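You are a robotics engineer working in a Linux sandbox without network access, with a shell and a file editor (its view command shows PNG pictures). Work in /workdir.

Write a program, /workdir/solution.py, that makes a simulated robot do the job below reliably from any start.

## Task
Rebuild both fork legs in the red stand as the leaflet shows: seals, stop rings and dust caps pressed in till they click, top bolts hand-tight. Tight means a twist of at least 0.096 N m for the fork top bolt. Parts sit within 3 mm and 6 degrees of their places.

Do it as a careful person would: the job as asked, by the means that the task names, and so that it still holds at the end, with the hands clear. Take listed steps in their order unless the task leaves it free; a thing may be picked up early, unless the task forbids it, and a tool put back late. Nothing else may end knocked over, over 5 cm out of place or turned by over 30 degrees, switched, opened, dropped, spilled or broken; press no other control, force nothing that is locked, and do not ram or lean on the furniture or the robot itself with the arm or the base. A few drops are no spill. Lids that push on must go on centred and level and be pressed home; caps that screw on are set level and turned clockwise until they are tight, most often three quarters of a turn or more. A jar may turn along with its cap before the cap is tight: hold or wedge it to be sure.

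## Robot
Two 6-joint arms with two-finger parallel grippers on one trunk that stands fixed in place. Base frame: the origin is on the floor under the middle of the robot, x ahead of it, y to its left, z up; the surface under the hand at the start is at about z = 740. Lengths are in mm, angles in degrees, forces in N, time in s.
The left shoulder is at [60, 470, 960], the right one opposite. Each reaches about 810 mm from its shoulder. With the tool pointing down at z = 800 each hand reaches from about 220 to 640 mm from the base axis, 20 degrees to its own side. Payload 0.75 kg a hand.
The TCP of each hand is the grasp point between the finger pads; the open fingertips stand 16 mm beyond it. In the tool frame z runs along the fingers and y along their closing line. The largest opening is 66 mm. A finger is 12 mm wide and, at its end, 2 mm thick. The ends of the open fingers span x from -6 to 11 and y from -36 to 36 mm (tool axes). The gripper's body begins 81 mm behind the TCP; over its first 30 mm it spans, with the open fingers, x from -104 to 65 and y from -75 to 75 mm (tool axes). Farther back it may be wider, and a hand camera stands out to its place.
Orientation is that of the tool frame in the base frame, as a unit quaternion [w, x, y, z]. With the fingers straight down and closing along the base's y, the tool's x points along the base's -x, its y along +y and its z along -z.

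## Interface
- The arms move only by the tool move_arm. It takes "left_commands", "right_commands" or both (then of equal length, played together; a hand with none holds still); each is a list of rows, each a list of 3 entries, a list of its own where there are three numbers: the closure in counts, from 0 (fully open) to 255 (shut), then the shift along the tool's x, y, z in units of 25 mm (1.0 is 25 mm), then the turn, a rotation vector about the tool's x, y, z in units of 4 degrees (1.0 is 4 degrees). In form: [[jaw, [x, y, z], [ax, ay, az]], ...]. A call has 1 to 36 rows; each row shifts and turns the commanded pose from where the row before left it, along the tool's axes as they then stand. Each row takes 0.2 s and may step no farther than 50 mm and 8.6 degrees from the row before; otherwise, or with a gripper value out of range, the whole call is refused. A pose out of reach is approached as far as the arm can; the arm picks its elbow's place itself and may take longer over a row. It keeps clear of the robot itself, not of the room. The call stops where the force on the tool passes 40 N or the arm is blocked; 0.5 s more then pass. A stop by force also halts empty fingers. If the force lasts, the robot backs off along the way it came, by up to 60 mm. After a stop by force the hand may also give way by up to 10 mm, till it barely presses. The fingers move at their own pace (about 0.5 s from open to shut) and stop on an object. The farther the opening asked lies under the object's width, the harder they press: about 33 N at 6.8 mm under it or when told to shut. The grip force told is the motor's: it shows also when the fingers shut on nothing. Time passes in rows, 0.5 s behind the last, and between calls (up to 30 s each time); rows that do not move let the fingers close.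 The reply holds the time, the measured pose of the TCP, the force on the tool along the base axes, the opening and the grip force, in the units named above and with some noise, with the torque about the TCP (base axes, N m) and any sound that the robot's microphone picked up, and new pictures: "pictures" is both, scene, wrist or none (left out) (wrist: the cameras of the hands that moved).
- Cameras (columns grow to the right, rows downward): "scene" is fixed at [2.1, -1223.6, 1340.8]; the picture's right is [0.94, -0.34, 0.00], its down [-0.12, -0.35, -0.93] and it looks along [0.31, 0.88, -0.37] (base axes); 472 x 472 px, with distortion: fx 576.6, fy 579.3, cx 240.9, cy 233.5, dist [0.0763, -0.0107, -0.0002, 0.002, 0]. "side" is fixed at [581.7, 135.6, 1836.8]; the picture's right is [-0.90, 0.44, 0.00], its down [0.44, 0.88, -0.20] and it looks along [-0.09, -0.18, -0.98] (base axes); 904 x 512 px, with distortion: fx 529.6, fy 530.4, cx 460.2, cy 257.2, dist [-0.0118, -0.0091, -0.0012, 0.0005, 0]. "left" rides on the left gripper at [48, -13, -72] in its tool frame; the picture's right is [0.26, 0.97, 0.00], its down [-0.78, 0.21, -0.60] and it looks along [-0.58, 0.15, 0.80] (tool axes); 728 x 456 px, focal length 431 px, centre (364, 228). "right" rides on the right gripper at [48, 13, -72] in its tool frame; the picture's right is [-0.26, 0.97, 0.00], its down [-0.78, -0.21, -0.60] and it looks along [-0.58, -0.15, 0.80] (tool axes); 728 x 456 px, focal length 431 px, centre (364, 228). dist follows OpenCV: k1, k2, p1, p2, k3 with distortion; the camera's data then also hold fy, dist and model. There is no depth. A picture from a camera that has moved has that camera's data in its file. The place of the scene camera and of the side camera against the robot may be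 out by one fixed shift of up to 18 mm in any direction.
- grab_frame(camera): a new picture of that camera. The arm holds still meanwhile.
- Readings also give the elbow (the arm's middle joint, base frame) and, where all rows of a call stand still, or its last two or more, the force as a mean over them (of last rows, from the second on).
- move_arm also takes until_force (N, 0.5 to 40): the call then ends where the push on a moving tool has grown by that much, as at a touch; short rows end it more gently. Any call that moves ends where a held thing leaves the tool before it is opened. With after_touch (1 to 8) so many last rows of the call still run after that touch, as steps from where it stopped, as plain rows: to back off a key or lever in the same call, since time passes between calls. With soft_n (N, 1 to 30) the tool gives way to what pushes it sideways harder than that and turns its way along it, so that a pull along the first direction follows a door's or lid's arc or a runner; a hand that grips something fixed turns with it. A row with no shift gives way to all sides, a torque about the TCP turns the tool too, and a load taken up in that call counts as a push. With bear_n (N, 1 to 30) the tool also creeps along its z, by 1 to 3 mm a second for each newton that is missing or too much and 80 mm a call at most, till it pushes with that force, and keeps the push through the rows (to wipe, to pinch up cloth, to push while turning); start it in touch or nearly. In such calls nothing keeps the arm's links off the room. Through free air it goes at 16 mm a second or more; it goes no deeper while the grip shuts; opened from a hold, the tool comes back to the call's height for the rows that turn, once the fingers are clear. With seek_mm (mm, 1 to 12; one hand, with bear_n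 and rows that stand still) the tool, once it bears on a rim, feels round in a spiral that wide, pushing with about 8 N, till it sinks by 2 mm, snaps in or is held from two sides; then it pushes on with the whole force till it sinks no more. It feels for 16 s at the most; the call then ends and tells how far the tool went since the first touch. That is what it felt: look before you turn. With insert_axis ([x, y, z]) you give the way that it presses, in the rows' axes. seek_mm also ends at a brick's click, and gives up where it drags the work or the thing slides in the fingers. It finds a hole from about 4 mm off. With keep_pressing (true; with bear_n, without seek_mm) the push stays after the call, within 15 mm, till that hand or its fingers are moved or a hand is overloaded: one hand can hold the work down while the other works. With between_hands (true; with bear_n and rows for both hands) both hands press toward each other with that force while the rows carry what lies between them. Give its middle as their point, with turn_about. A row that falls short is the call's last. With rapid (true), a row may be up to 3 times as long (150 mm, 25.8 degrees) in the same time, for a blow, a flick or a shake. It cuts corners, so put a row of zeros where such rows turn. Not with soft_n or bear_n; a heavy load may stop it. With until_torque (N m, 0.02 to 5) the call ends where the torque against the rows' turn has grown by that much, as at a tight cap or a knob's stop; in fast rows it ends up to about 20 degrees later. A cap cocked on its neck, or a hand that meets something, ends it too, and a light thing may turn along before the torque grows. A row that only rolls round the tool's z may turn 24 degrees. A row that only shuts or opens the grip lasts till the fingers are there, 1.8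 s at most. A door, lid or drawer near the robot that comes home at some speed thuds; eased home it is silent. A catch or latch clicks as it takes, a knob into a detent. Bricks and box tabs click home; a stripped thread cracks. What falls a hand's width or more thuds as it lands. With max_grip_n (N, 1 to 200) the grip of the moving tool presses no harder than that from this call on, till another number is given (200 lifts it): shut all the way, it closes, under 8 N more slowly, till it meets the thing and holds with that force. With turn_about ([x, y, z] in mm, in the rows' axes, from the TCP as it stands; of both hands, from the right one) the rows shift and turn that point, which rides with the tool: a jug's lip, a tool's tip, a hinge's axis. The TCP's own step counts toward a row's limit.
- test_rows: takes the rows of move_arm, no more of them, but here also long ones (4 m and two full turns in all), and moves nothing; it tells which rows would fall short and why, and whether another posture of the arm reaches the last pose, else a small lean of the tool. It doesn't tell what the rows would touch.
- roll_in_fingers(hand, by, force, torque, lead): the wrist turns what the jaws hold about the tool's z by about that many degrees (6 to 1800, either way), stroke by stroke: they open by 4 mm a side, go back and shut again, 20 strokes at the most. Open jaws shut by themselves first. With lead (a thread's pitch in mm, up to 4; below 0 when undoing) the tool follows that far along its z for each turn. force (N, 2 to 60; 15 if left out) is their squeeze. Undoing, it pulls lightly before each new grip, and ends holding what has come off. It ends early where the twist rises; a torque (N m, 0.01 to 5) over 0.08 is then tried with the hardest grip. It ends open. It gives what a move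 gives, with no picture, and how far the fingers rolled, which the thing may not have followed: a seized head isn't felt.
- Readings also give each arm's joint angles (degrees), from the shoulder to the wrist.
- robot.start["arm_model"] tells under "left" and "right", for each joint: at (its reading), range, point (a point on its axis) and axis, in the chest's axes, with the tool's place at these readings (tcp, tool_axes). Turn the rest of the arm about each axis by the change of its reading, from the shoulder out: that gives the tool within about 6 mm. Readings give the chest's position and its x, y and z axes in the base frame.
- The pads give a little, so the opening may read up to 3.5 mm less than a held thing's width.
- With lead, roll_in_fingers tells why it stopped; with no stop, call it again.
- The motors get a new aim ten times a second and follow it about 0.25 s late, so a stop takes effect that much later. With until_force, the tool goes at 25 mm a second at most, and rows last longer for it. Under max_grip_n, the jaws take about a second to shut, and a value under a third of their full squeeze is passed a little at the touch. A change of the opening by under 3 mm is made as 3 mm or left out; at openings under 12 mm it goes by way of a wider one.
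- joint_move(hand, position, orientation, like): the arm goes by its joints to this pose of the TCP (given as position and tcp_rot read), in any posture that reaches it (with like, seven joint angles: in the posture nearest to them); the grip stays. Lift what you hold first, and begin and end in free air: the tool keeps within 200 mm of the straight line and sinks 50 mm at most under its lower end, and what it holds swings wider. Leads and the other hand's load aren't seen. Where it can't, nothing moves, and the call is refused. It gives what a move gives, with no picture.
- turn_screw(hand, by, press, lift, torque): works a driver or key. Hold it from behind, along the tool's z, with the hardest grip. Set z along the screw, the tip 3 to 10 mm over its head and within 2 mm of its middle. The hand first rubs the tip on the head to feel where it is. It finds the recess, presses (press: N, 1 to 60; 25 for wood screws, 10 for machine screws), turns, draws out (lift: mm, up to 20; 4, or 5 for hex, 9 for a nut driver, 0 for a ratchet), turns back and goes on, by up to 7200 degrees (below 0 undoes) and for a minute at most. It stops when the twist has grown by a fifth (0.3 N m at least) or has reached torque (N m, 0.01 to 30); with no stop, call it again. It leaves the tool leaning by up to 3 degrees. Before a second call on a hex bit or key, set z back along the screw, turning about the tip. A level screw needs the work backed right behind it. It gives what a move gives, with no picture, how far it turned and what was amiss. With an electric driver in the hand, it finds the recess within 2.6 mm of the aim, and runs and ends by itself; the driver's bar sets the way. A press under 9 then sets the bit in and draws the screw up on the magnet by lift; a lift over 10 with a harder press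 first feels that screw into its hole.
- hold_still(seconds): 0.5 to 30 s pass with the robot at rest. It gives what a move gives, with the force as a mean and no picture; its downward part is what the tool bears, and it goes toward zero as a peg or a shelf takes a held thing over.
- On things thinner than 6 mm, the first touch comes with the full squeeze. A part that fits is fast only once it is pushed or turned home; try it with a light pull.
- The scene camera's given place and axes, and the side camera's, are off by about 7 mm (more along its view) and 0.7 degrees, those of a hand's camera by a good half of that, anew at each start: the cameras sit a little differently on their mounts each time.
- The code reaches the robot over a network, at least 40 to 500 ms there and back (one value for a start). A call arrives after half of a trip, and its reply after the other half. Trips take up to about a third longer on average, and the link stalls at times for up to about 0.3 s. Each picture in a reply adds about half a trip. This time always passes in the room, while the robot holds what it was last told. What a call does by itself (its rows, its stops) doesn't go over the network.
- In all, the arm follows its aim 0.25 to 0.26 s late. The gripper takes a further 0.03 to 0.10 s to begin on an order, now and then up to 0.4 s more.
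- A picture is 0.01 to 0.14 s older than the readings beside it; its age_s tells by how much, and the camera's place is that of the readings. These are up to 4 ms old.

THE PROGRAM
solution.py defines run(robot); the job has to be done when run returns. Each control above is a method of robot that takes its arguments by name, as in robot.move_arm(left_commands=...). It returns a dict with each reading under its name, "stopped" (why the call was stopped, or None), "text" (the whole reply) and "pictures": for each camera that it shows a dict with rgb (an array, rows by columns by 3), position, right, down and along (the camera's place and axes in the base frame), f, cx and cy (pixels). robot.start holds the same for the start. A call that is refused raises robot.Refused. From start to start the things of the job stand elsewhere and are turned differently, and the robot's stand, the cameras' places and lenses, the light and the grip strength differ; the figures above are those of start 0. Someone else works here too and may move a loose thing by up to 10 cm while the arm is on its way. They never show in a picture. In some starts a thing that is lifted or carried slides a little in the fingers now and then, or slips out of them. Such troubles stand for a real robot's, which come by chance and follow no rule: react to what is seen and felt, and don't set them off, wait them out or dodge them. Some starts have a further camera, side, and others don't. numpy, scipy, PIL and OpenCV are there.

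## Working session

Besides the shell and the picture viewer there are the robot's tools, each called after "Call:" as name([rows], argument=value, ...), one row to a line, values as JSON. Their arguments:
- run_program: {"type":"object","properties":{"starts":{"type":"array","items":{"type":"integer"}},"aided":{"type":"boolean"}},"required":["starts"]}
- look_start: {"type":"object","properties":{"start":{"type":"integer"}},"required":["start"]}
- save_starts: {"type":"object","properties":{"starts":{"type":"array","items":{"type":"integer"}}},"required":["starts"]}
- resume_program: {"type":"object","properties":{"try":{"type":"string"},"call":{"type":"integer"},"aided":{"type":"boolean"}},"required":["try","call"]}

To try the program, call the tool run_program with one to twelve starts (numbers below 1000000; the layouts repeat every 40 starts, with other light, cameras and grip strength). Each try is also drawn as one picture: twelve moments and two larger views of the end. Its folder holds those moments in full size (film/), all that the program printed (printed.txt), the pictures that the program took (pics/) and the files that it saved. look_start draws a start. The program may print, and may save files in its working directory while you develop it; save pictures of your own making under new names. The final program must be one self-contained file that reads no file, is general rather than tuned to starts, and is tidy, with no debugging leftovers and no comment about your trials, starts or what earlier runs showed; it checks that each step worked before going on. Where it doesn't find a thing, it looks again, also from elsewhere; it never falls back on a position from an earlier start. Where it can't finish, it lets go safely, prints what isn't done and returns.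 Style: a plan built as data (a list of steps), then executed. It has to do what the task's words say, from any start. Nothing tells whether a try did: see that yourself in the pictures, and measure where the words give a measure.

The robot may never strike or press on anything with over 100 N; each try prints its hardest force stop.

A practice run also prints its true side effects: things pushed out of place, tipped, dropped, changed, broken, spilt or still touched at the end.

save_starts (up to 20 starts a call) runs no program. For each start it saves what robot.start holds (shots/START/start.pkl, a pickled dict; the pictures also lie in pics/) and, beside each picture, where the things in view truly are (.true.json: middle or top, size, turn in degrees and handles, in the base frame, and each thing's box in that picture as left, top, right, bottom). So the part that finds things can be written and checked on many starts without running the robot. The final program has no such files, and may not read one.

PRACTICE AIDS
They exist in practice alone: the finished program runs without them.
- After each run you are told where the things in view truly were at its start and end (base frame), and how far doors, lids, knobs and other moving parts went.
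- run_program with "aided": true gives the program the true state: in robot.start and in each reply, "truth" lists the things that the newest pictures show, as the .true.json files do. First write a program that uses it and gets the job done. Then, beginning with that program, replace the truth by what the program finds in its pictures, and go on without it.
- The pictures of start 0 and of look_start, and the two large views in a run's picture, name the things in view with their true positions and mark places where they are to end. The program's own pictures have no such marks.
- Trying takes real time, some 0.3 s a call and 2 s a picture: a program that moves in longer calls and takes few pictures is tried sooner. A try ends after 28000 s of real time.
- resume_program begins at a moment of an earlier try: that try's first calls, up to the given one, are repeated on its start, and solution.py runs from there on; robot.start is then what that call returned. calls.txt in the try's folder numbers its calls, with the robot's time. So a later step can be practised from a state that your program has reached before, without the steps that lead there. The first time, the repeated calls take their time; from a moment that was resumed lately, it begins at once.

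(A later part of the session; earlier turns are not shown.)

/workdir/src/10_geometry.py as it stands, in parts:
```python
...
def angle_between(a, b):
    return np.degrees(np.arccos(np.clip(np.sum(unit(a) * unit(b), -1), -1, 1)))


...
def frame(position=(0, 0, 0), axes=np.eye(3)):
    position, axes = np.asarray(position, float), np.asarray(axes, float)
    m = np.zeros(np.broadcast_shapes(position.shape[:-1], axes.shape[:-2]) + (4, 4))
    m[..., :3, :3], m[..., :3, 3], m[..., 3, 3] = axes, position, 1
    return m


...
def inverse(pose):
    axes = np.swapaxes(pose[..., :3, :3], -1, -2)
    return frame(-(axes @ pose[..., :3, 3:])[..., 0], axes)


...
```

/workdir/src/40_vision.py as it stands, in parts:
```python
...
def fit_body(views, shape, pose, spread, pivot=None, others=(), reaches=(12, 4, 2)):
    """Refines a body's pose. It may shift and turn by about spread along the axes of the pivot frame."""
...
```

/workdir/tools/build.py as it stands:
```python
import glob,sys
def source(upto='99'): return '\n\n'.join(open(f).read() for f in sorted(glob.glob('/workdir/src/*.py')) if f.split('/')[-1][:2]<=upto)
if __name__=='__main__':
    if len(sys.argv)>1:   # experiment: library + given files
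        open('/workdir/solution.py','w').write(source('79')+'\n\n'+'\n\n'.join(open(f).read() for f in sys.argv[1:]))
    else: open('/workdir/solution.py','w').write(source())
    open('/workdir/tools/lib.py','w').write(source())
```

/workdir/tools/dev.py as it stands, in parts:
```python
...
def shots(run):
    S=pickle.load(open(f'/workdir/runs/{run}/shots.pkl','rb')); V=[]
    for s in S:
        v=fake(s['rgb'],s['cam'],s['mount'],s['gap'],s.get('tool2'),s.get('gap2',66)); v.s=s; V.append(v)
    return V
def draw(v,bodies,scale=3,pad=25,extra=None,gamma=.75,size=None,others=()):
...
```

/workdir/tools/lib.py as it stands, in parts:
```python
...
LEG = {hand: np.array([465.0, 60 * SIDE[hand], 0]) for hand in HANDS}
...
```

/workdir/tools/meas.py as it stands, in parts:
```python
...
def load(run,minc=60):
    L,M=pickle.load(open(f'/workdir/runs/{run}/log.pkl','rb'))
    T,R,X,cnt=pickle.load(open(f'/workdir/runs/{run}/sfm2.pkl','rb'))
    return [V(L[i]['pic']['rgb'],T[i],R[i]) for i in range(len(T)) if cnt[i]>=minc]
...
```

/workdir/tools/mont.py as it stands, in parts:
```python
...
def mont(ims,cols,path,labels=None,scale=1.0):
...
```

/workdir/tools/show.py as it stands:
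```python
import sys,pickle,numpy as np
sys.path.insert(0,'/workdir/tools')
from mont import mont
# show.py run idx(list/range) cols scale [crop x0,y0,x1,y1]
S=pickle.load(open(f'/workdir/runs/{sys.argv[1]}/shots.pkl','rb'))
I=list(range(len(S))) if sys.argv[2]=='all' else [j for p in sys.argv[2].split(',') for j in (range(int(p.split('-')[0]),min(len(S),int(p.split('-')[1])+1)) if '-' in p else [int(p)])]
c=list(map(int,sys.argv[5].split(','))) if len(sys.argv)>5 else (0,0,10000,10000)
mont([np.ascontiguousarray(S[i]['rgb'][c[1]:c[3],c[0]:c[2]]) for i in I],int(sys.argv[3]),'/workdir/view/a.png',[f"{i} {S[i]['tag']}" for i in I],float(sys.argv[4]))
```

```bash
cd /workdir && cat exp/e5.py exp/e6.py; cat tools/mont.py tools/ortho.py tools/truths.py; ls runs; ls runs/014_start0 runs/015_start0; ls shots | head -50 | tr '\n' ' '; ls shots/0 shots/0/pics
```

```text
def run(robot):
    L=Lab(robot,'/workdir/runs/012_start0/p1_over.pkl'); a=L.A['left']; h='left'
    home=frame([335,0,779]); g=corner_grasp(40,180,17,3)
    def press(tag,first):
        if not first: pick(L,h,'driver',home,g,42,21,60)
        Tp=L.best(h,around(home,g),gap=60,load=np.zeros((0,4)))
        T,pt=place_pose(L,h,RIM+33,g,load=np.zeros((0,4))); tip=carry(L.mem['held'],[0,0,-30])
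        if not first: L.go(h,shifted(T,Z*25))
        a.settle(T,tip,.6,1)
        a.glide(shifted(T,-Z*(8 if first else 6)),3); print('tip',carry(a.pose,tip))
        push(L,h,tip,(5,10,14,18,22,26))
        a.glide(shifted(T,Z*25),8); L.pic(h,tag+' out','seal ring')
        L.go(h,shifted(Tp,Z*40)); a.settle(shifted(Tp,Z*8),tip,1.5,2); a.glide(shifted(Tp,Z*0),4); a.set_gap(60,2); a.load=np.zeros((0,4)); a.glide(shifted(a.pose,Z*40),15); L.room.put('driver',(335,0,779),Z,21,60)
        L.mark(tag)
    press('p1',True)
    drop(L,h,'left ring',frame([327,270,764]),corner_grasp(40,180,-2.5,1),37,18.5,2,RIM+4,'seal stop',12)
    L.mark('ring')
    press('p2',False)
    g=mid_grasp(55,180,0)
    pick(L,h,'left tube',frame_along([564,225,768],Y),g,25,13,260,up=60)
    T,pt=place_pose(L,h,RIM+130+6,g,load=np.zeros((0,4))); tip=carry(L.mem['held'],[0,0,-130])
    T=frame(LEG[h]+Z*(RIM+136),turn_onto((T@L.mem['held'])[:3,2],Z)@(T@L.mem['held'])[:3,:3])@inverse(L.mem['held'])
    L.go(h,shifted(T,Z*25)); a.settle(T,tip,.6,1); L.pic(h,'tube over','tube stop'); L.pic('right','tube over'); L.mem['T']=T
    L.mark('tube_over')
def run(robot):
    L=Lab(robot)
    jobs=[('left','left bolt',frame([442,270,761]),corner_grasp(42,180,4,1),22,13,25,200),
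          ('left','left spacer',frame([312,63,762]),corner_grasp(42,180,3,1),20,10,26,200),
          ('left','left damper',frame_along([394,180,761],Y),mid_grasp(55,180,20,(2,0,9)),12,10,100,200),
          ('left','left spring',frame_along([504,200,764],Y),mid_grasp(55,180,20,(2,0,7)),19,10,120,200),
          ('right','right cap',frame([305,-439,749]),corner_grasp(42,180,-1,1),45,22,17,8)]
    for h,name,part,g,w,r,l,f in jobs:
        a=L.A[h]; o=a.other.hand
        if h=='right': L.go('left',frame([300,250,1080],leaning(0,10,0)))
        pick(L,h,name,part,g,w,r,l,f); back=a.pose
        spot=np.array([350,60*SIDE[h],1040.])
        T=L.best(h,around(frame(spot),g),cost=np.abs(np.arange(-180,180,5)+30*SIDE[h])*.3); L.go(h,T); L.mem[name]=L.mem['held']
        L.pic(h,name+' held',name.split()[1])
        for dip,dz in ((0,-l*.15),(35,0)):
            L.watch(o,spot+Z*dz,105+l*.4,dip,(400,130)); d=L.pic(o,name+' side',name.split()[1]); d['part']=a.pose@L.mem['held']; d['tool2']=a.pose; d['gap2']=a.gap
        L.go(o,frame([300,250*SIDE[o],1080],leaning(0,10,0)))
        L.go(h,back); a.glide(shifted(a.pose,-Z*36)); a.set_gap(w+12,2); a.load=np.zeros((0,4)); a.glide(shifted(a.pose,Z*40),15)
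    L.pic(h,'end')
import cv2,numpy as np
def mont(ims,cols,path,labels=None,scale=1.0):
    ims=[cv2.resize(i,None,fx=scale,fy=scale,interpolation=cv2.INTER_AREA if scale<1 else cv2.INTER_CUBIC) if scale!=1 else i for i in ims]
    h=max(i.shape[0] for i in ims); w=max(i.shape[1] for i in ims)
    rows=(len(ims)+cols-1)//cols
    M=np.zeros((rows*h,cols*w,3),np.uint8)
    for k,i in enumerate(ims):
        if i.ndim==2: i=np.dstack([i]*3)
        r,c=divmod(k,cols)
        M[r*h:r*h+i.shape[0],c*w:c*w+i.shape[1]]=i
        if labels: cv2.putText(M,str(labels[k]),(c*w+4,r*h+16),cv2.FONT_HERSHEY_SIMPLEX,0.5,(255,255,0),1,cv2.LINE_AA)
    cv2.imwrite(path,M[...,::-1])
import sys; sys.path.insert(0,'/workdir/tools')
from meas import *
def ortho(v,o,ex,ey,w,h,res):
    u,t=np.meshgrid(np.arange(0,w,res),np.arange(0,h,res)); P=np.array(o,float)+u[...,None]*np.array(ex)+t[...,None]*np.array(ey)
    uv=proj(v.T-[0,0,1.1],v.R,P.reshape(-1,3)).reshape(u.shape+(2,)).astype(np.float32); im=cv2.remap(v.rgb,uv[...,0],uv[...,1],cv2.INTER_CUBIC)
    im[((P-v.T)@v.R[:,2])<10]=0
    return im
def best(V,p,n,dirn=None):
    sc=[]
    for v in V:
        uv=proj(v.T,v.R,np.array([p],float))[0]; d=np.array(p)-v.T
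        ok=d@v.R[:,2]>0 and 60<uv[0]<670 and 20<uv[1]<(150 if not 250<uv[0]<480 else 400)
        sc.append(np.linalg.norm(d)*(1 if dirn is None else 1/max(.05,-(d@dirn)/np.linalg.norm(d))**2) if ok else 1e9)
    return [V[i] for i in np.argsort(sc)[:n] if sc[i]<1e9]
def grid(im,o1,o2,res,s1=1,s2=1,step=10):
    for k in range(0,int(im.shape[1]*res),step): cv2.line(im,(int(k/res),0),(int(k/res),6),(255,255,0)); k%(2*step) or cv2.putText(im,str(o1+s1*k),(int(k/res)-10,18),0,.35,(255,255,0))
    for k in range(0,int(im.shape[0]*res),step): cv2.line(im,(0,int(k/res)),(6,int(k/res)),(255,255,0)); cv2.putText(im,str(o2+s2*k),(8,int(k/res)+4),0,.35,(255,255,0))
    return im
import json,glob,pickle,sys
import numpy as np
def truth(s):
    out=[]
    for f in sorted(glob.glob(f'/workdir/shots/{s}/pics/*.true.json')):
        for t in json.load(open(f))['things']:
            if not any(o['name']==t['name'] and o['centre']==t['centre'] for o in out): out.append(t)
    return out
if __name__=='__main__':
    for s in map(int,sys.argv[1:]):
        st=pickle.load(open(f'/workdir/shots/{s}/start.pkl','rb'))
        print('==',s,list(st['pictures']),st['left_position'],st['right_position'],st['chest position'],st['chest axes'])
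        for t in sorted(truth(s),key=lambda t:(t['name'],t['centre'][1])):
            print('  ',t['name'],t['centre'],t['size'],t['yaw'],t['tilt'],t['foot_top_z'],{k:v for k,v in t.items() if k not in('name','centre','size','yaw','tilt','foot_top_z','box')} or '')
003_start0
004_start0
004_start42
005_start0
005_start42
006_start0
007_start0
007_start2
007_start3
008_start0
008_start2
008_start3
009_start0
010_start0
011_start0
012_start0
013_start0
014_start0
015_start0
runs/014_start0:
calls.txt
film
film.png
log.txt
p1.pkl
p2.pkl
pics
printed.txt
ring.pkl
ring_over.pkl
shots.pkl
solution.py
tube_over.pkl

runs/015_start0:
calls.txt
film
film.png
log.txt
pics
printed.txt
shots.pkl
solution.py
0 1 10 11 12 13 14 15 16 17 18 19 2 20 21 22 23 24 25 26 27 28 29 3 30 31 32 33 34 35 36 37 38 39 4 5 6 7 8 9 shots/0:
pics
start.pkl

shots/0/pics:
000_left.json
000_left.png
000_left.true.json
000_right.json
000_right.png
000_right.true.json
000_scene.json
000_scene.png
000_scene.true.json
000_side.json
000_side.png
000_side.true.json
```

View /workdir/start0/pics/000_side.png

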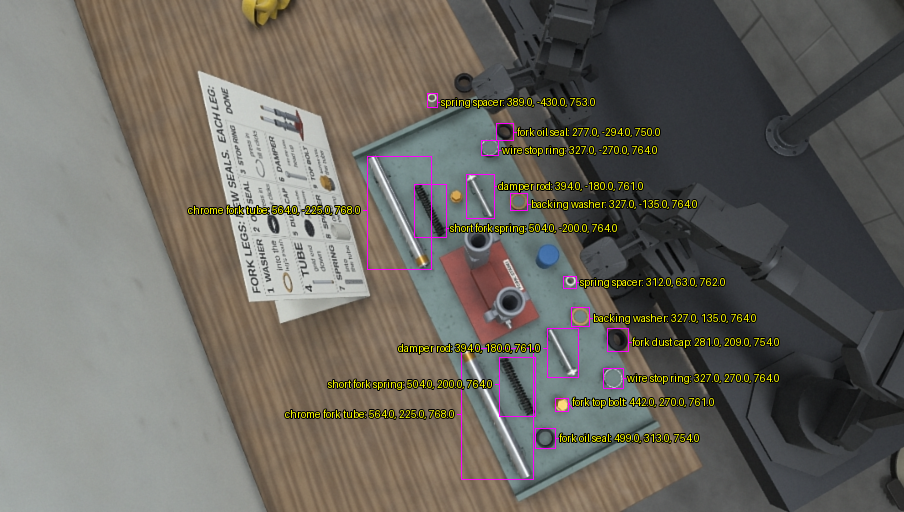

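View /workdir/start0/pics/000_left.png

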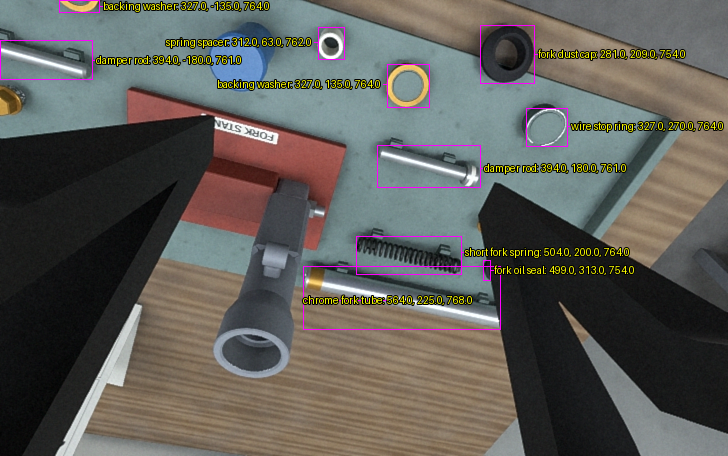

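```bash
cd /workdir && export OMP_NUM_THREADS=1 && timeout 100 python3 -c "
import pickle
for run in ('009_start0','012_start0','014_start0','015_start0'):
    S=pickle.load(open(f'runs/{run}/shots.pkl','rb'))
    print(run,[(i,s['tag'],s['hand'][0]) for i,s in enumerate(S)])
"; timeout 100 python3 tools/truths.py 0; timeout 100 python3 tools/show.py 015_start0 4,5,6,11,12,13,18,19,20,25,26,27,32,33,34 3 0.8 100,0,728,330
```

```text
009_start0 [(0, 'empty', 'r'), (1, 'left washer hover', 'l'), (2, 'left washer around', 'l'), (3, 'left washer shut', 'l'), (4, 'left washer lifted', 'l'), (5, 'left washer over', 'l'), (6, 'left washer over', 'r'), (7, 'left washer at', 'l'), (8, 'left washer at', 'r'), (9, 'left washer free', 'l'), (10, 'left washer free', 'r'), (11, 'left seal hover', 'l'), (12, 'left seal around', 'l'), (13, 'left seal shut', 'l'), (14, 'left seal lifted', 'l'), (15, 'left seal over', 'l'), (16, 'left seal over', 'r'), (17, 'left seal at', 'l'), (18, 'left seal at', 'r'), (19, 'left seal free', 'l'), (20, 'left seal free', 'r')]
012_start0 [(0, 'driver hover', 'l'), (1, 'driver around', 'l'), (2, 'driver shut', 'l'), (3, 'driver lifted', 'l'), (4, 'p1 over', 'l'), (5, 'p1 over', 'r'), (6, 'p1 pressed 10', 'r'), (7, 'p1 pressed 28', 'r'), (8, 'p1 pressed', 'l'), (9, 'p1 out', 'l')]
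014_start0 [(0, 'p1 out', 'l'), (1, 'left ring hover', 'l'), (2, 'left ring around', 'l'), (3, 'left ring shut', 'l'), (4, 'left ring lifted', 'l'), (5, 'left ring over', 'l'), (6, 'left ring at', 'l'), (7, 'left ring at', 'r'), (8, 'left ring free', 'l'), (9, 'driver hover', 'l'), (10, 'driver around', 'l'), (11, 'driver shut', 'l'), (12, 'driver lifted', 'l'), (13, 'p2 out', 'l'), (14, 'left tube hover', 'l'), (15, 'left tube around', 'l'), (16, 'left tube shut', 'l'), (17, 'left tube lifted', 'l'), (18, 'tube over', 'l'), (19, 'tube over', 'r')]
015_start0 [(0, 'left bolt hover', 'l'), (1, 'left bolt around', 'l'), (2, 'left bolt shut', 'l'), (3, 'left bolt lifted', 'l'), (4, 'left bolt held', 'l'), (5, 'left bolt side', 'r'), (6, 'left bolt side', 'r'), (7, 'left spacer hover', 'l'), (8, 'left spacer around', 'l'), (9, 'left spacer shut', 'l'), (10, 'left spacer lifted', 'l'), (11, 'left spacer held', 'l'), (12, 'left spacer side', 'r'), (13, 'left spacer side', 'r'), (14, 'left damper hover', 'l'), (15, 'left damper around', 'l'), (16, 'left damper shut', 'l'), (17, 'left damper lifted', 'l'), (18, 'left damper held', 'l'), (19, 'left damper side', 'r'), (20, 'left damper side', 'r'), (21, 'left spring hover', 'l'), (22, 'left spring around', 'l'), (23, 'left spring shut', 'l'), (24, 'left spring lifted', 'l'), (25, 'left spring held', 'l'), (26, 'left spring side', 'r'), (27, 'left spring side', 'r'), (28, 'right cap hover', 'r'), (29, 'right cap around', 'r'), (30, 'right cap shut', 'r'), (31, 'right cap lifted', 'r'), (32, 'right cap held', 'r'), (33, 'right cap side', 'l')]
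== 0 ['scene', 'right', 'left', 'side'] [279.9, 78.9, 1065.2] [310.9, -170.3, 1101.9] [0.0, -0.1, 960.0] [[1.0, 0.0, 0.0], [0.0, 1.0, 0.0], [0.0, 0.0, 1.0]]
   backing washer [327.0, -135.0, 764.0] [36.0, 36.0, 2.0] -90.0 0 [763.0, 764.0] 
   backing washer [327.0, 135.0, 764.0] [36.0, 36.0, 2.0] -90.0 0 [763.0, 764.0] 
   chrome fork tube [564.0, -225.0, 768.0] [26.0, 26.0, 260.0] -180.0 90 [754.0, 782.0] 
   chrome fork tube [564.0, 225.0, 768.0] [26.0, 26.0, 260.0] 0.0 90 [754.0, 782.0] 
   damper rod [394.0, -180.0, 761.0] [21.0, 21.0, 100.0] 180.0 90 [750.0, 773.0] 
   damper rod [394.0, 180.0, 761.0] [21.0, 21.0, 100.0] 0.0 90 [750.0, 773.0] 
   fork dust cap [281.0, 209.0, 754.0] [45.0, 45.0, 17.0] 61.0 22 [735.0, 774.0] 
   fork oil seal [277.0, -294.0, 750.0] [37.0, 37.0, 10.0] -59.0 18 [738.0, 763.0] 
   fork oil seal [499.0, 313.0, 754.0] [37.0, 37.0, 10.0] -107.0 0 [749.0, 759.0] 
   fork top bolt [442.0, 270.0, 761.0] [26.0, 26.0, 25.0] -159.0 0 [749.0, 774.0] 
   short fork spring [504.0, -200.0, 764.0] [19.0, 19.0, 120.0] 180.0 90 [754.0, 775.0] 
   short fork spring [504.0, 200.0, 764.0] [19.0, 19.0, 120.0] 0.0 90 [754.0, 775.0] 
   spring spacer [389.0, -430.0, 753.0] [20.0, 20.0, 26.0] 122.0 0 [740.0, 766.0] 
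   spring spacer [312.0, 63.0, 762.0] [20.0, 20.0, 26.0] -65.0 0 [749.0, 775.0] 
   wire stop ring [327.0, -270.0, 764.0] [37.0, 36.0, 2.0] -90.0 0 [763.0, 765.0] 
   wire stop ring [327.0, 270.0, 764.0] [37.0, 36.0, 2.0] -90.0 0 [763.0, 765.0] Traceback (most recent call last):
  File "/workdir/tools/show.py", line 8, in <module>
    mont([np.ascontiguousarray(S[i]['rgb'][c[1]:c[3],c[0]:c[2]]) for i in I],int(sys.argv[3]),'/workdir/view/a.png',[f"{i} {S[i]['tag']}" for i in I],float(sys.argv[4]))
                               ~^^^
IndexError: list index out of range
```

View /workdir/view/a.png

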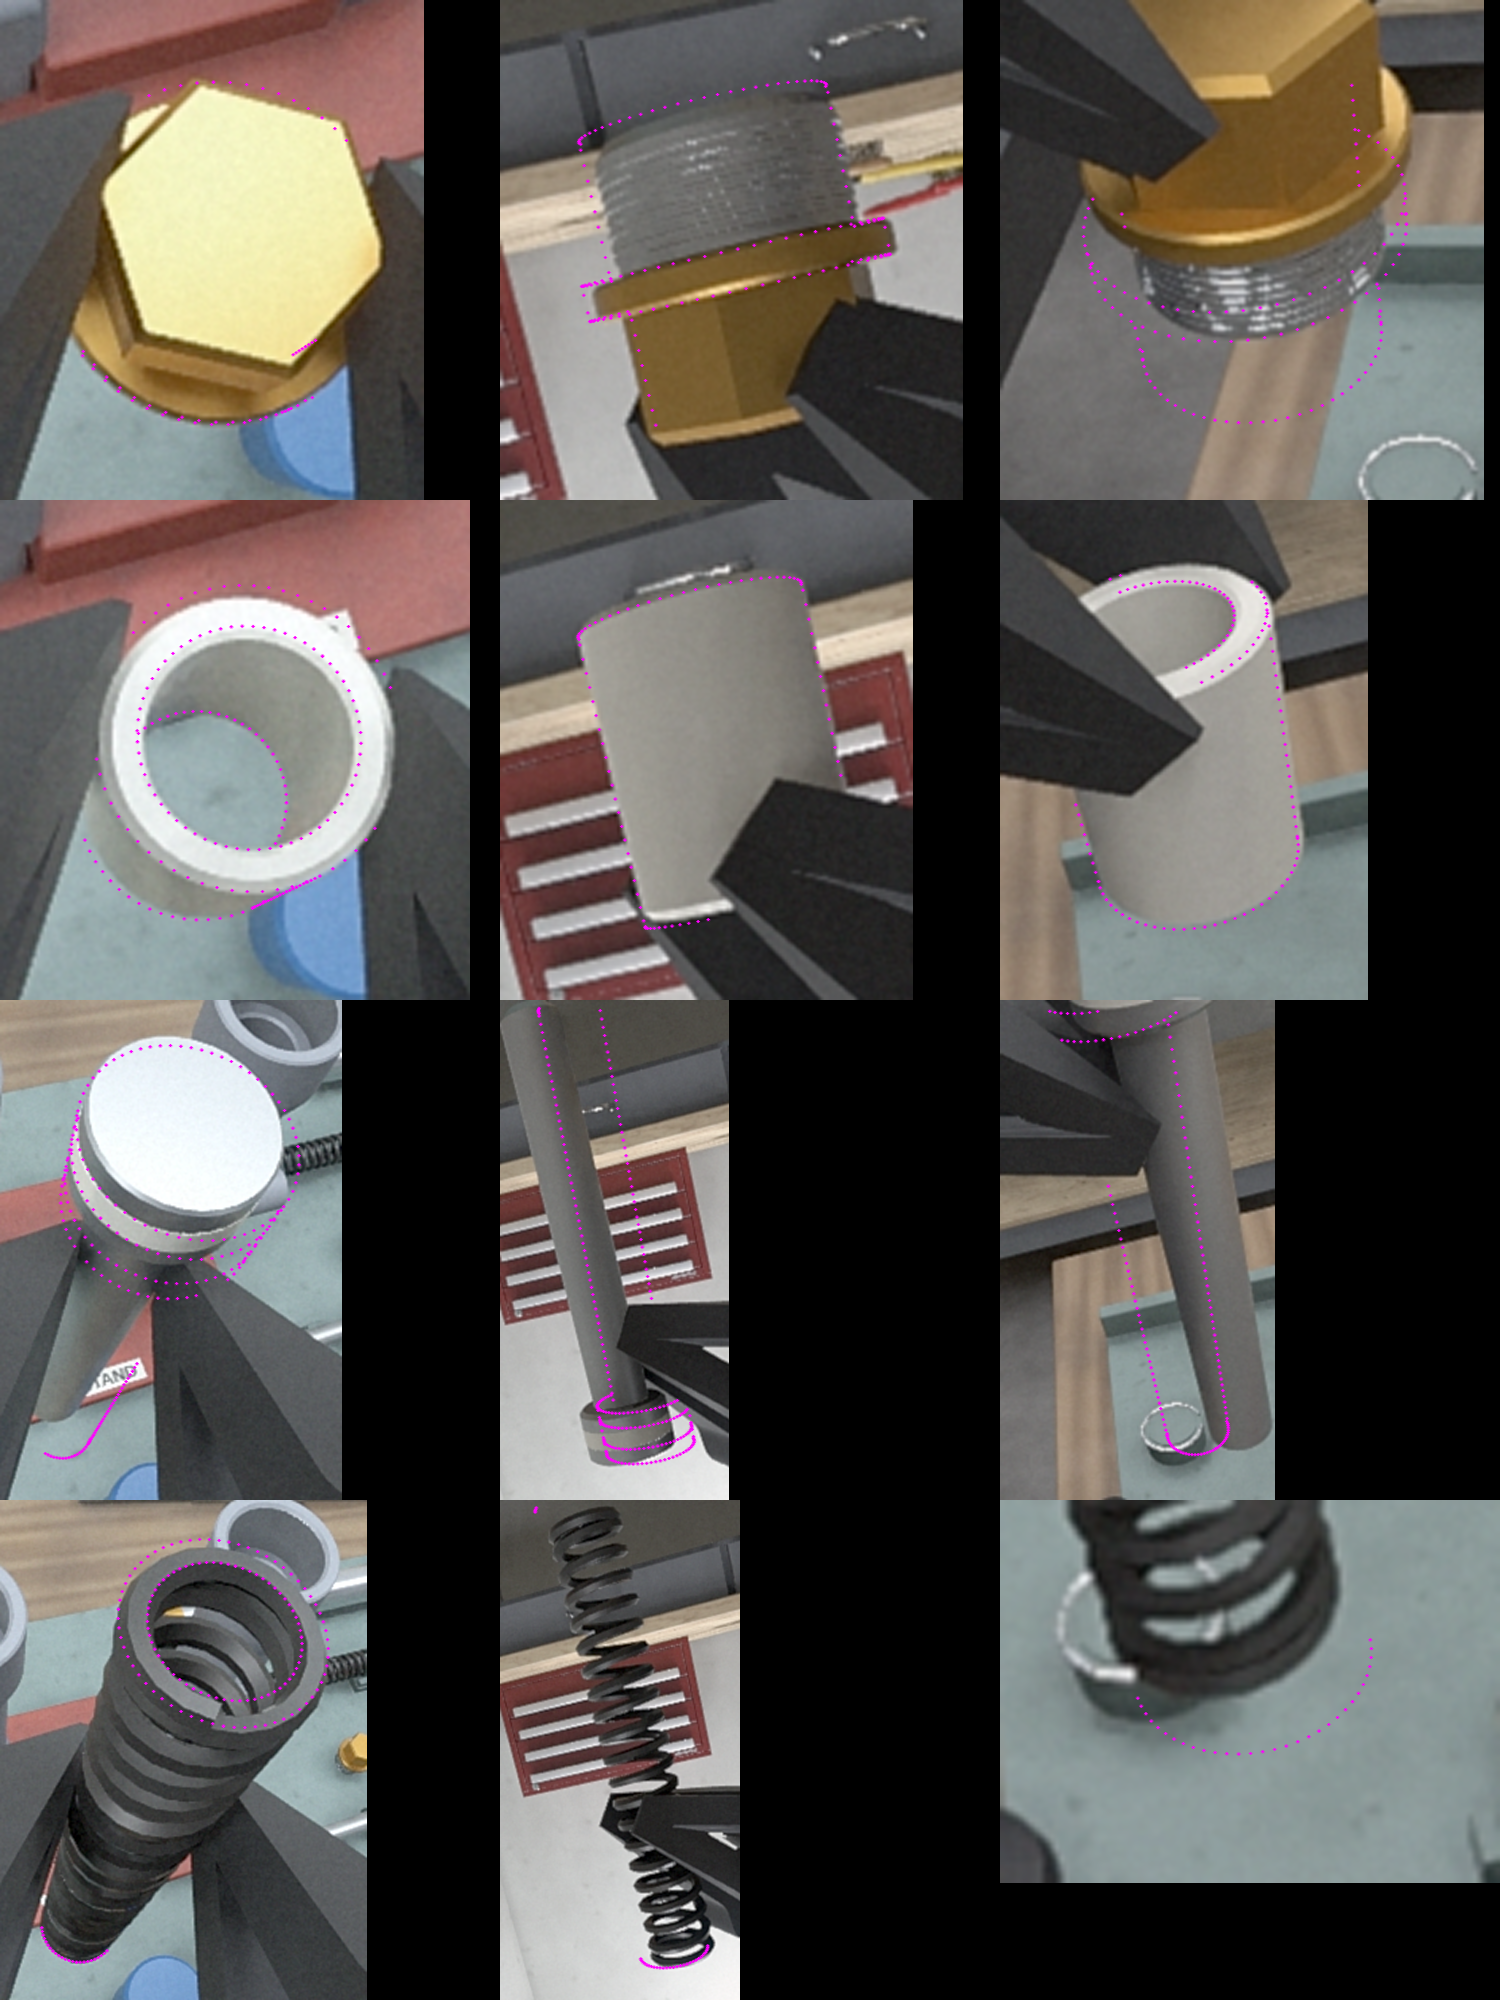

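```bash
cd /workdir && export OMP_NUM_THREADS=1 && cat > /tmp/m1.py <<'EOF'
exec(open('/workdir/tools/dev.py').read())
V=shots('015_start0')
ims=[]
for name,idx in (('bolt',(4,5,6)),('spacer',(11,12,13)),('damper',(18,19,20)),('cap',(32,33))):
    o=V[idx[1]].s; held=inverse(o['tool2'])@o['part']
    for i in idx:
        v=V[i]; P=v.s['part'] if 'part' in v.s else v.s['tool']@held
        Q,sh,n=fit_body([v],SHAPES[name],P,[3,3,3,6,6,.01],reaches=(30,12,4,2))
        print(name,i,Q[:3,3]-P[:3,3],angle_between(Q[:3,2],P[:3,2]),sh,n)
        ims.append(draw(v,[(SHAPES[name],Q)],size=480))
mont(ims,3,'/workdir/view/a.png')
EOF
timeout 200 python3 /tmp/m1.py
```

```text
bolt 4 [ 0.09 -0.74 -1.32] 6.9067754605845355 0.8428571428571429 59
bolt 5 [-0.94  3.83  0.61] 2.1842161307225423 0.7278911564625851 107
bolt 6 [ 0.92 -0.43  2.14] 6.250053960414889 0.7416666666666667 89
spacer 11 [-0.21 -0.85 -1.08] 0.813489064365059 0.8967391304347826 165
spacer 12 [-0.39 -0.73  1.05] 3.817520315313722 0.7982456140350878 91
spacer 13 [ 0.54  2.   -2.03] 5.6877367219490065 0.7130434782608696 82
damper 18 [ 5.87 -2.47 -2.71] 2.196140860493986 0.5911111111111111 133
damper 19 [ 7.11  0.05 -0.09] 4.145003310149957 0.7173144876325088 203
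damper 20 [ 7.38 -3.09 -1.63] 1.2007021920277632 0.9671052631578947 147Traceback (most recent call last):
  File "/tmp/m1.py", line 5, in <module>
    o=V[idx[1]].s; held=inverse(o['tool2'])@o['part']
                                ~^^^^^^^^^
KeyError: 'tool2'
```

View /workdir/view/a.png

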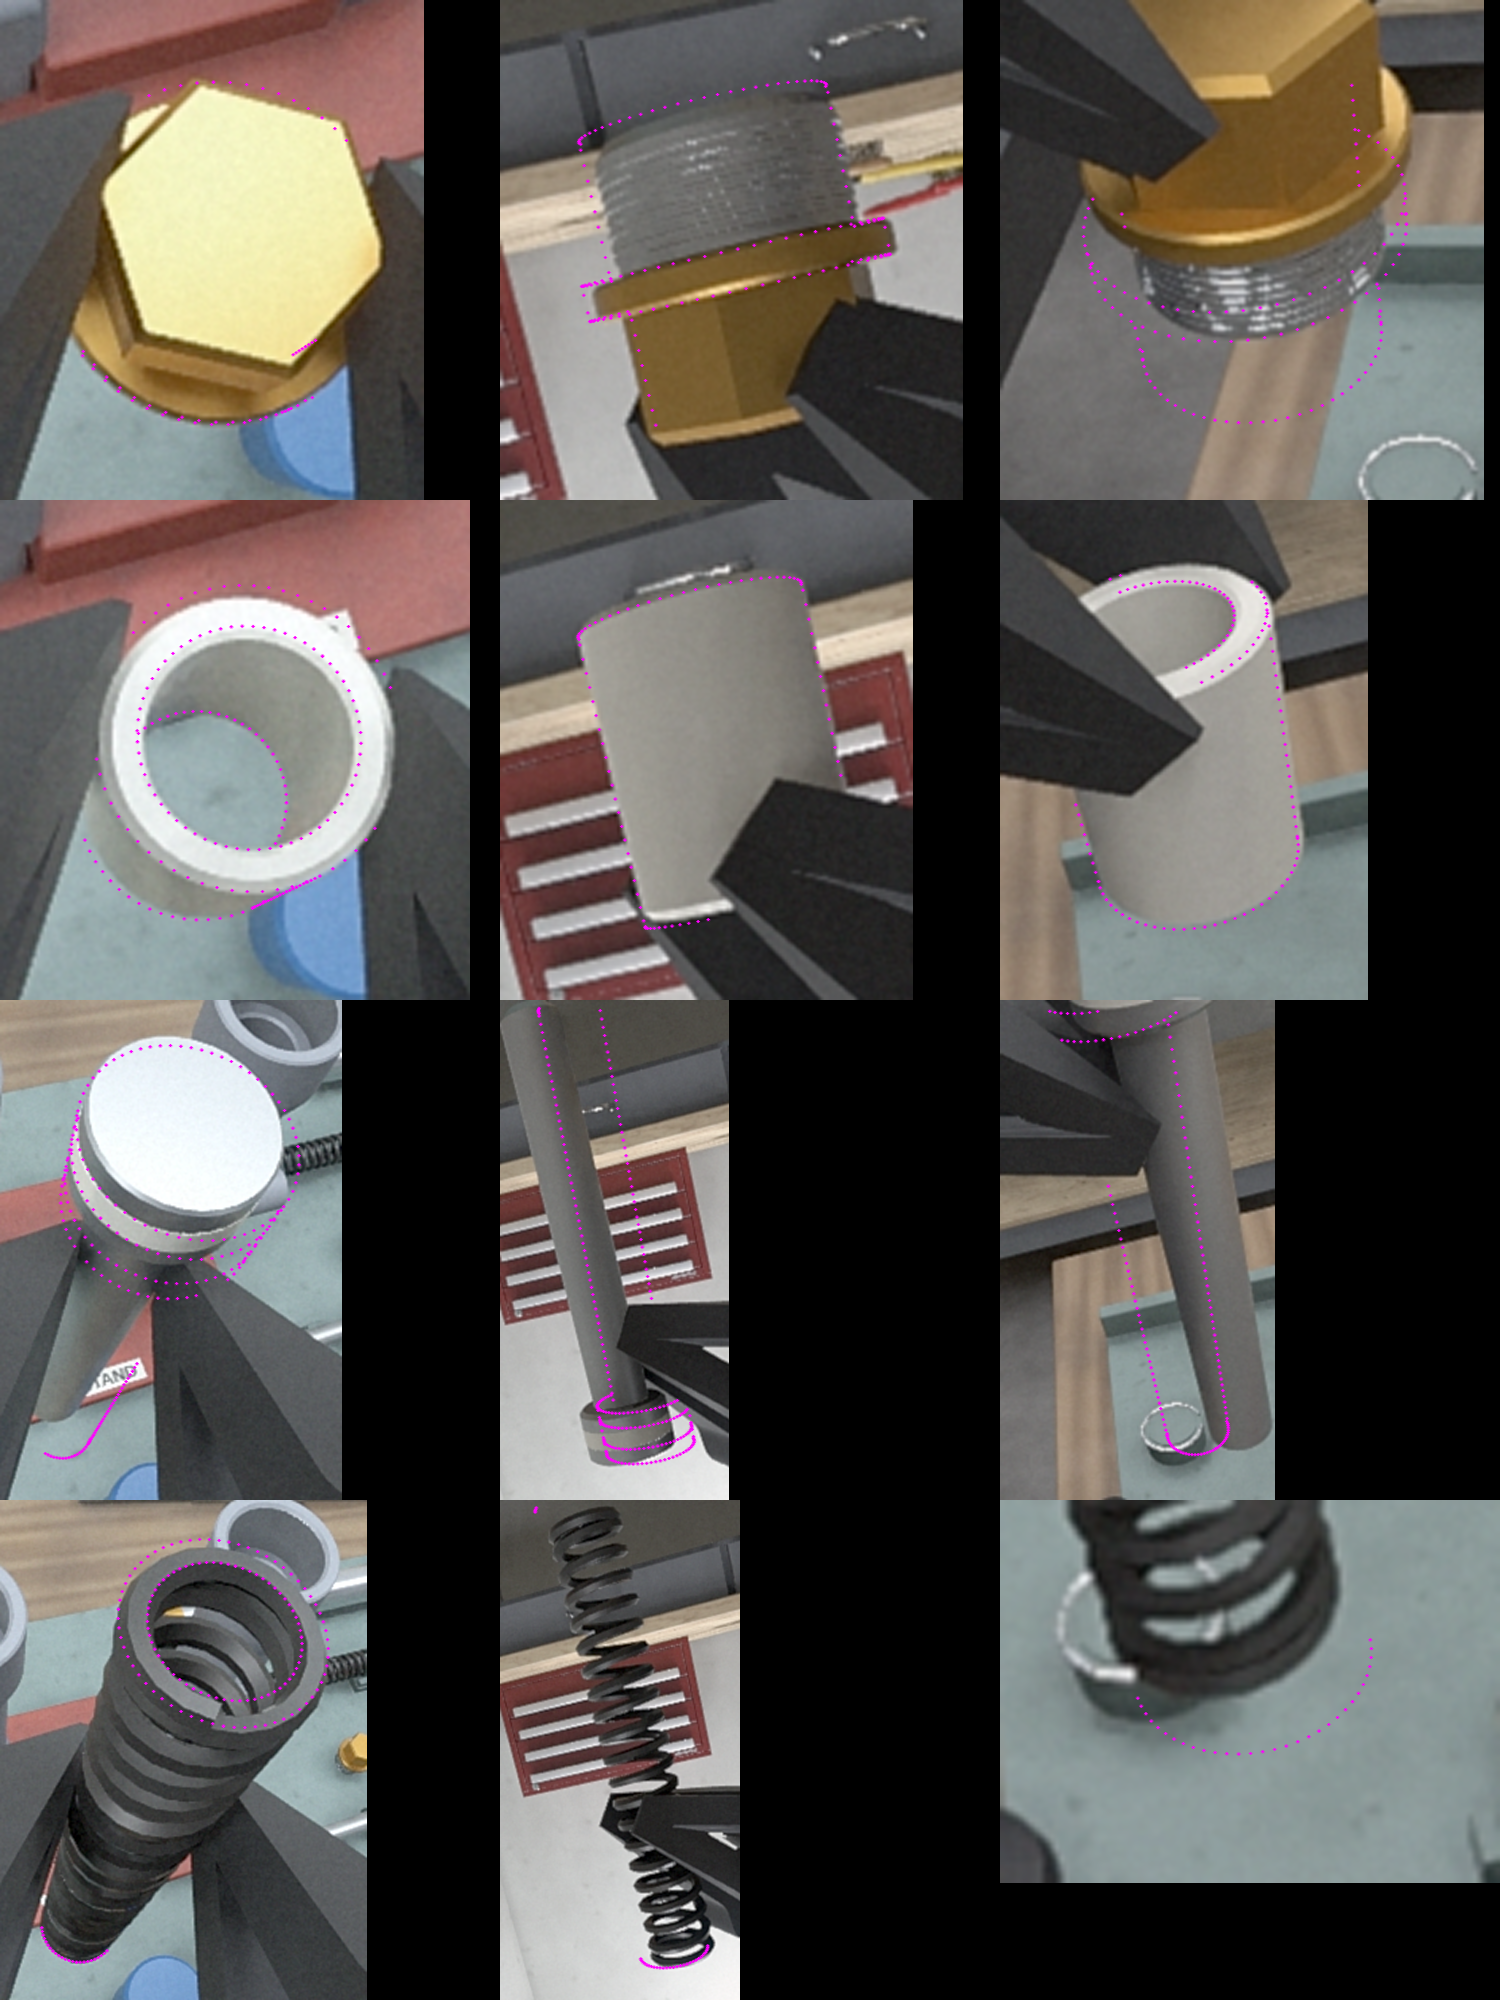

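```bash
cd /workdir && export OMP_NUM_THREADS=1 && cat > /tmp/m1.py <<'EOF'
exec(open('/workdir/tools/dev.py').read())
V=shots('015_start0')
ims=[]
for name,idx in (('bolt',(5,6)),('spacer',(11,12)),('damper',(18,19)),('cap',(32,33))):
    if name=='cap': held=inverse(V[30].s['tool'])@frame([305,-439,749]); V[33].s['part']=V[32].s['tool']@held
    else: o=V[idx[1]].s; held=inverse(o['tool2'])@o['part']
    for i in idx:
        v=V[i]; P=v.s['part'] if 'part' in v.s else v.s['tool']@held
        Q,sh,n=fit_body([v],SHAPES[name],P,[3,3,3,6,6,.01],reaches=(30,12,4,2))
        print(name,i,Q[:3,3]-P[:3,3],angle_between(Q[:3,2],P[:3,2]),sh,n)
        ims.append(draw(v,[(SHAPES[name],Q)],size=400))
mont(ims,4,'/workdir/view/a.png')
EOF
timeout 200 python3 /tmp/m1.py
```

```text
bolt 5 [-0.94  3.83  0.61] 2.1842161307225423 0.7278911564625851 107
bolt 6 [ 0.92 -0.43  2.14] 6.250053960414889 0.7416666666666667 89
spacer 11 [-0.21 -0.85 -1.08] 0.813489064365059 0.8967391304347826 165
spacer 12 [-0.39 -0.73  1.05] 3.817520315313722 0.7982456140350878 91
damper 18 [ 5.87 -2.47 -2.71] 2.196140860493986 0.5911111111111111 133
damper 19 [ 7.11  0.05 -0.09] 4.145003310149957 0.7173144876325088 203
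cap 32 [-1.65  2.35 -2.03] 3.1057675266671088 0.48132780082987553 116
cap 33 [ 5.28 -0.81  3.32] 13.435508613986025 0.5462962962962963 59
```

View /workdir/view/a.png

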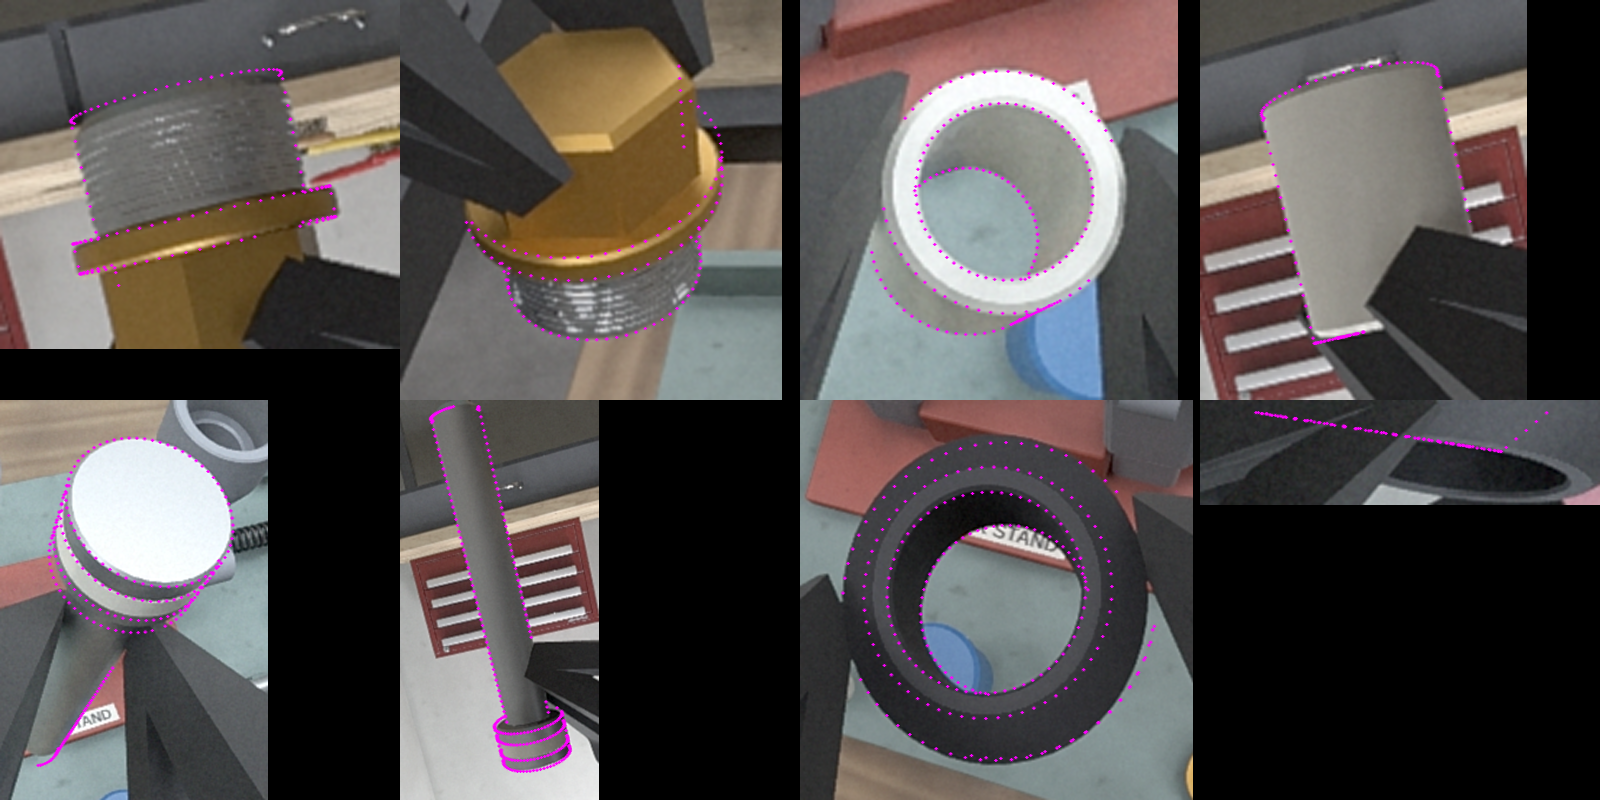

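```bash
cd /workdir && export OMP_NUM_THREADS=1 && cat shots/3/pics/000_left.json; echo; python3 - <<'EOF'
import json,collections
c=collections.Counter()
for s in range(40):
    for h in ('left','right'):
        d=json.load(open(f'shots/{s}/pics/000_{h}.json')); c[(tuple(d.keys()),d.get('f'))]+=1
print(c)
EOF
cat > /tmp/m2.py <<'EOF'
exec(open('/workdir/tools/dev.py').read())
ims=[]
V=shots('014_start0'); W=shots('009_start0'); U=shots('015_start0')
leg=frame(LEG['left'])
for v,name,P in ((V[1],'ring',frame([327,270,764])),(W[1],'washer',frame([327,135,764])),(W[11],'seal',frame([499,313,754])),(V[9],'driver',frame([335,0,779])),(U[28],'cap',frame([305,-439,749])),(W[9],'leg',leg),(V[0],'leg',leg),(V[8],'leg',leg)):
    Q,sh,n=fit_body([v],SHAPES[name],P,[3,3,.3,.3,.3,.01],reaches=(20,8,4,2))
    print(name,Q[:3,3]-P[:3,3],angle_between(Q[:3,2],P[:3,2]),sh,n)
    ims.append(draw(v,[(SHAPES[name],Q)],size=400,pad=10))
mont(ims,4,'/workdir/view/a.png')
EOF
timeout 200 python3 /tmp/m2.py
```

```text
{"position": [277.8, 124.8, 1083.4], "right": [-0.2537, 0.9672, 0.0125], "down": [0.7788, 0.1967, 0.5956], "along": [0.5736, 0.1608, -0.8032], "f": 430.6, "cx": 364.0, "cy": 228.0, "age_s": 0.064}
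Counter({(('position', 'right', 'down', 'along', 'f', 'cx', 'cy', 'age_s'), 430.6): 80})
ring [-0.74  0.79 -0.41] 0.08246119489459933 0.7265625 93
washer [-0.03  0.37 -0.16] 0.01907004447198311 1.0 128
seal [-0.52  1.24  0.11] 0.2027241323943235 0.8811881188118812 178
driver [ 1.54 -5.25  0.35] 0.0402461584222153 0.8238993710691824 131
cap [0.83 0.52 0.66] 0.1968685819551494 0.4849624060150376 129
leg [-0.38  0.29 -0.14] 0.002104125974073404 0.8943089430894309 110
leg [-0.89  1.05 -0.  ] 0.23133588323708434 0.1640625 21
leg [-0.35  0.37 -0.04] 0.009572498329927393 0.8828125 113
```

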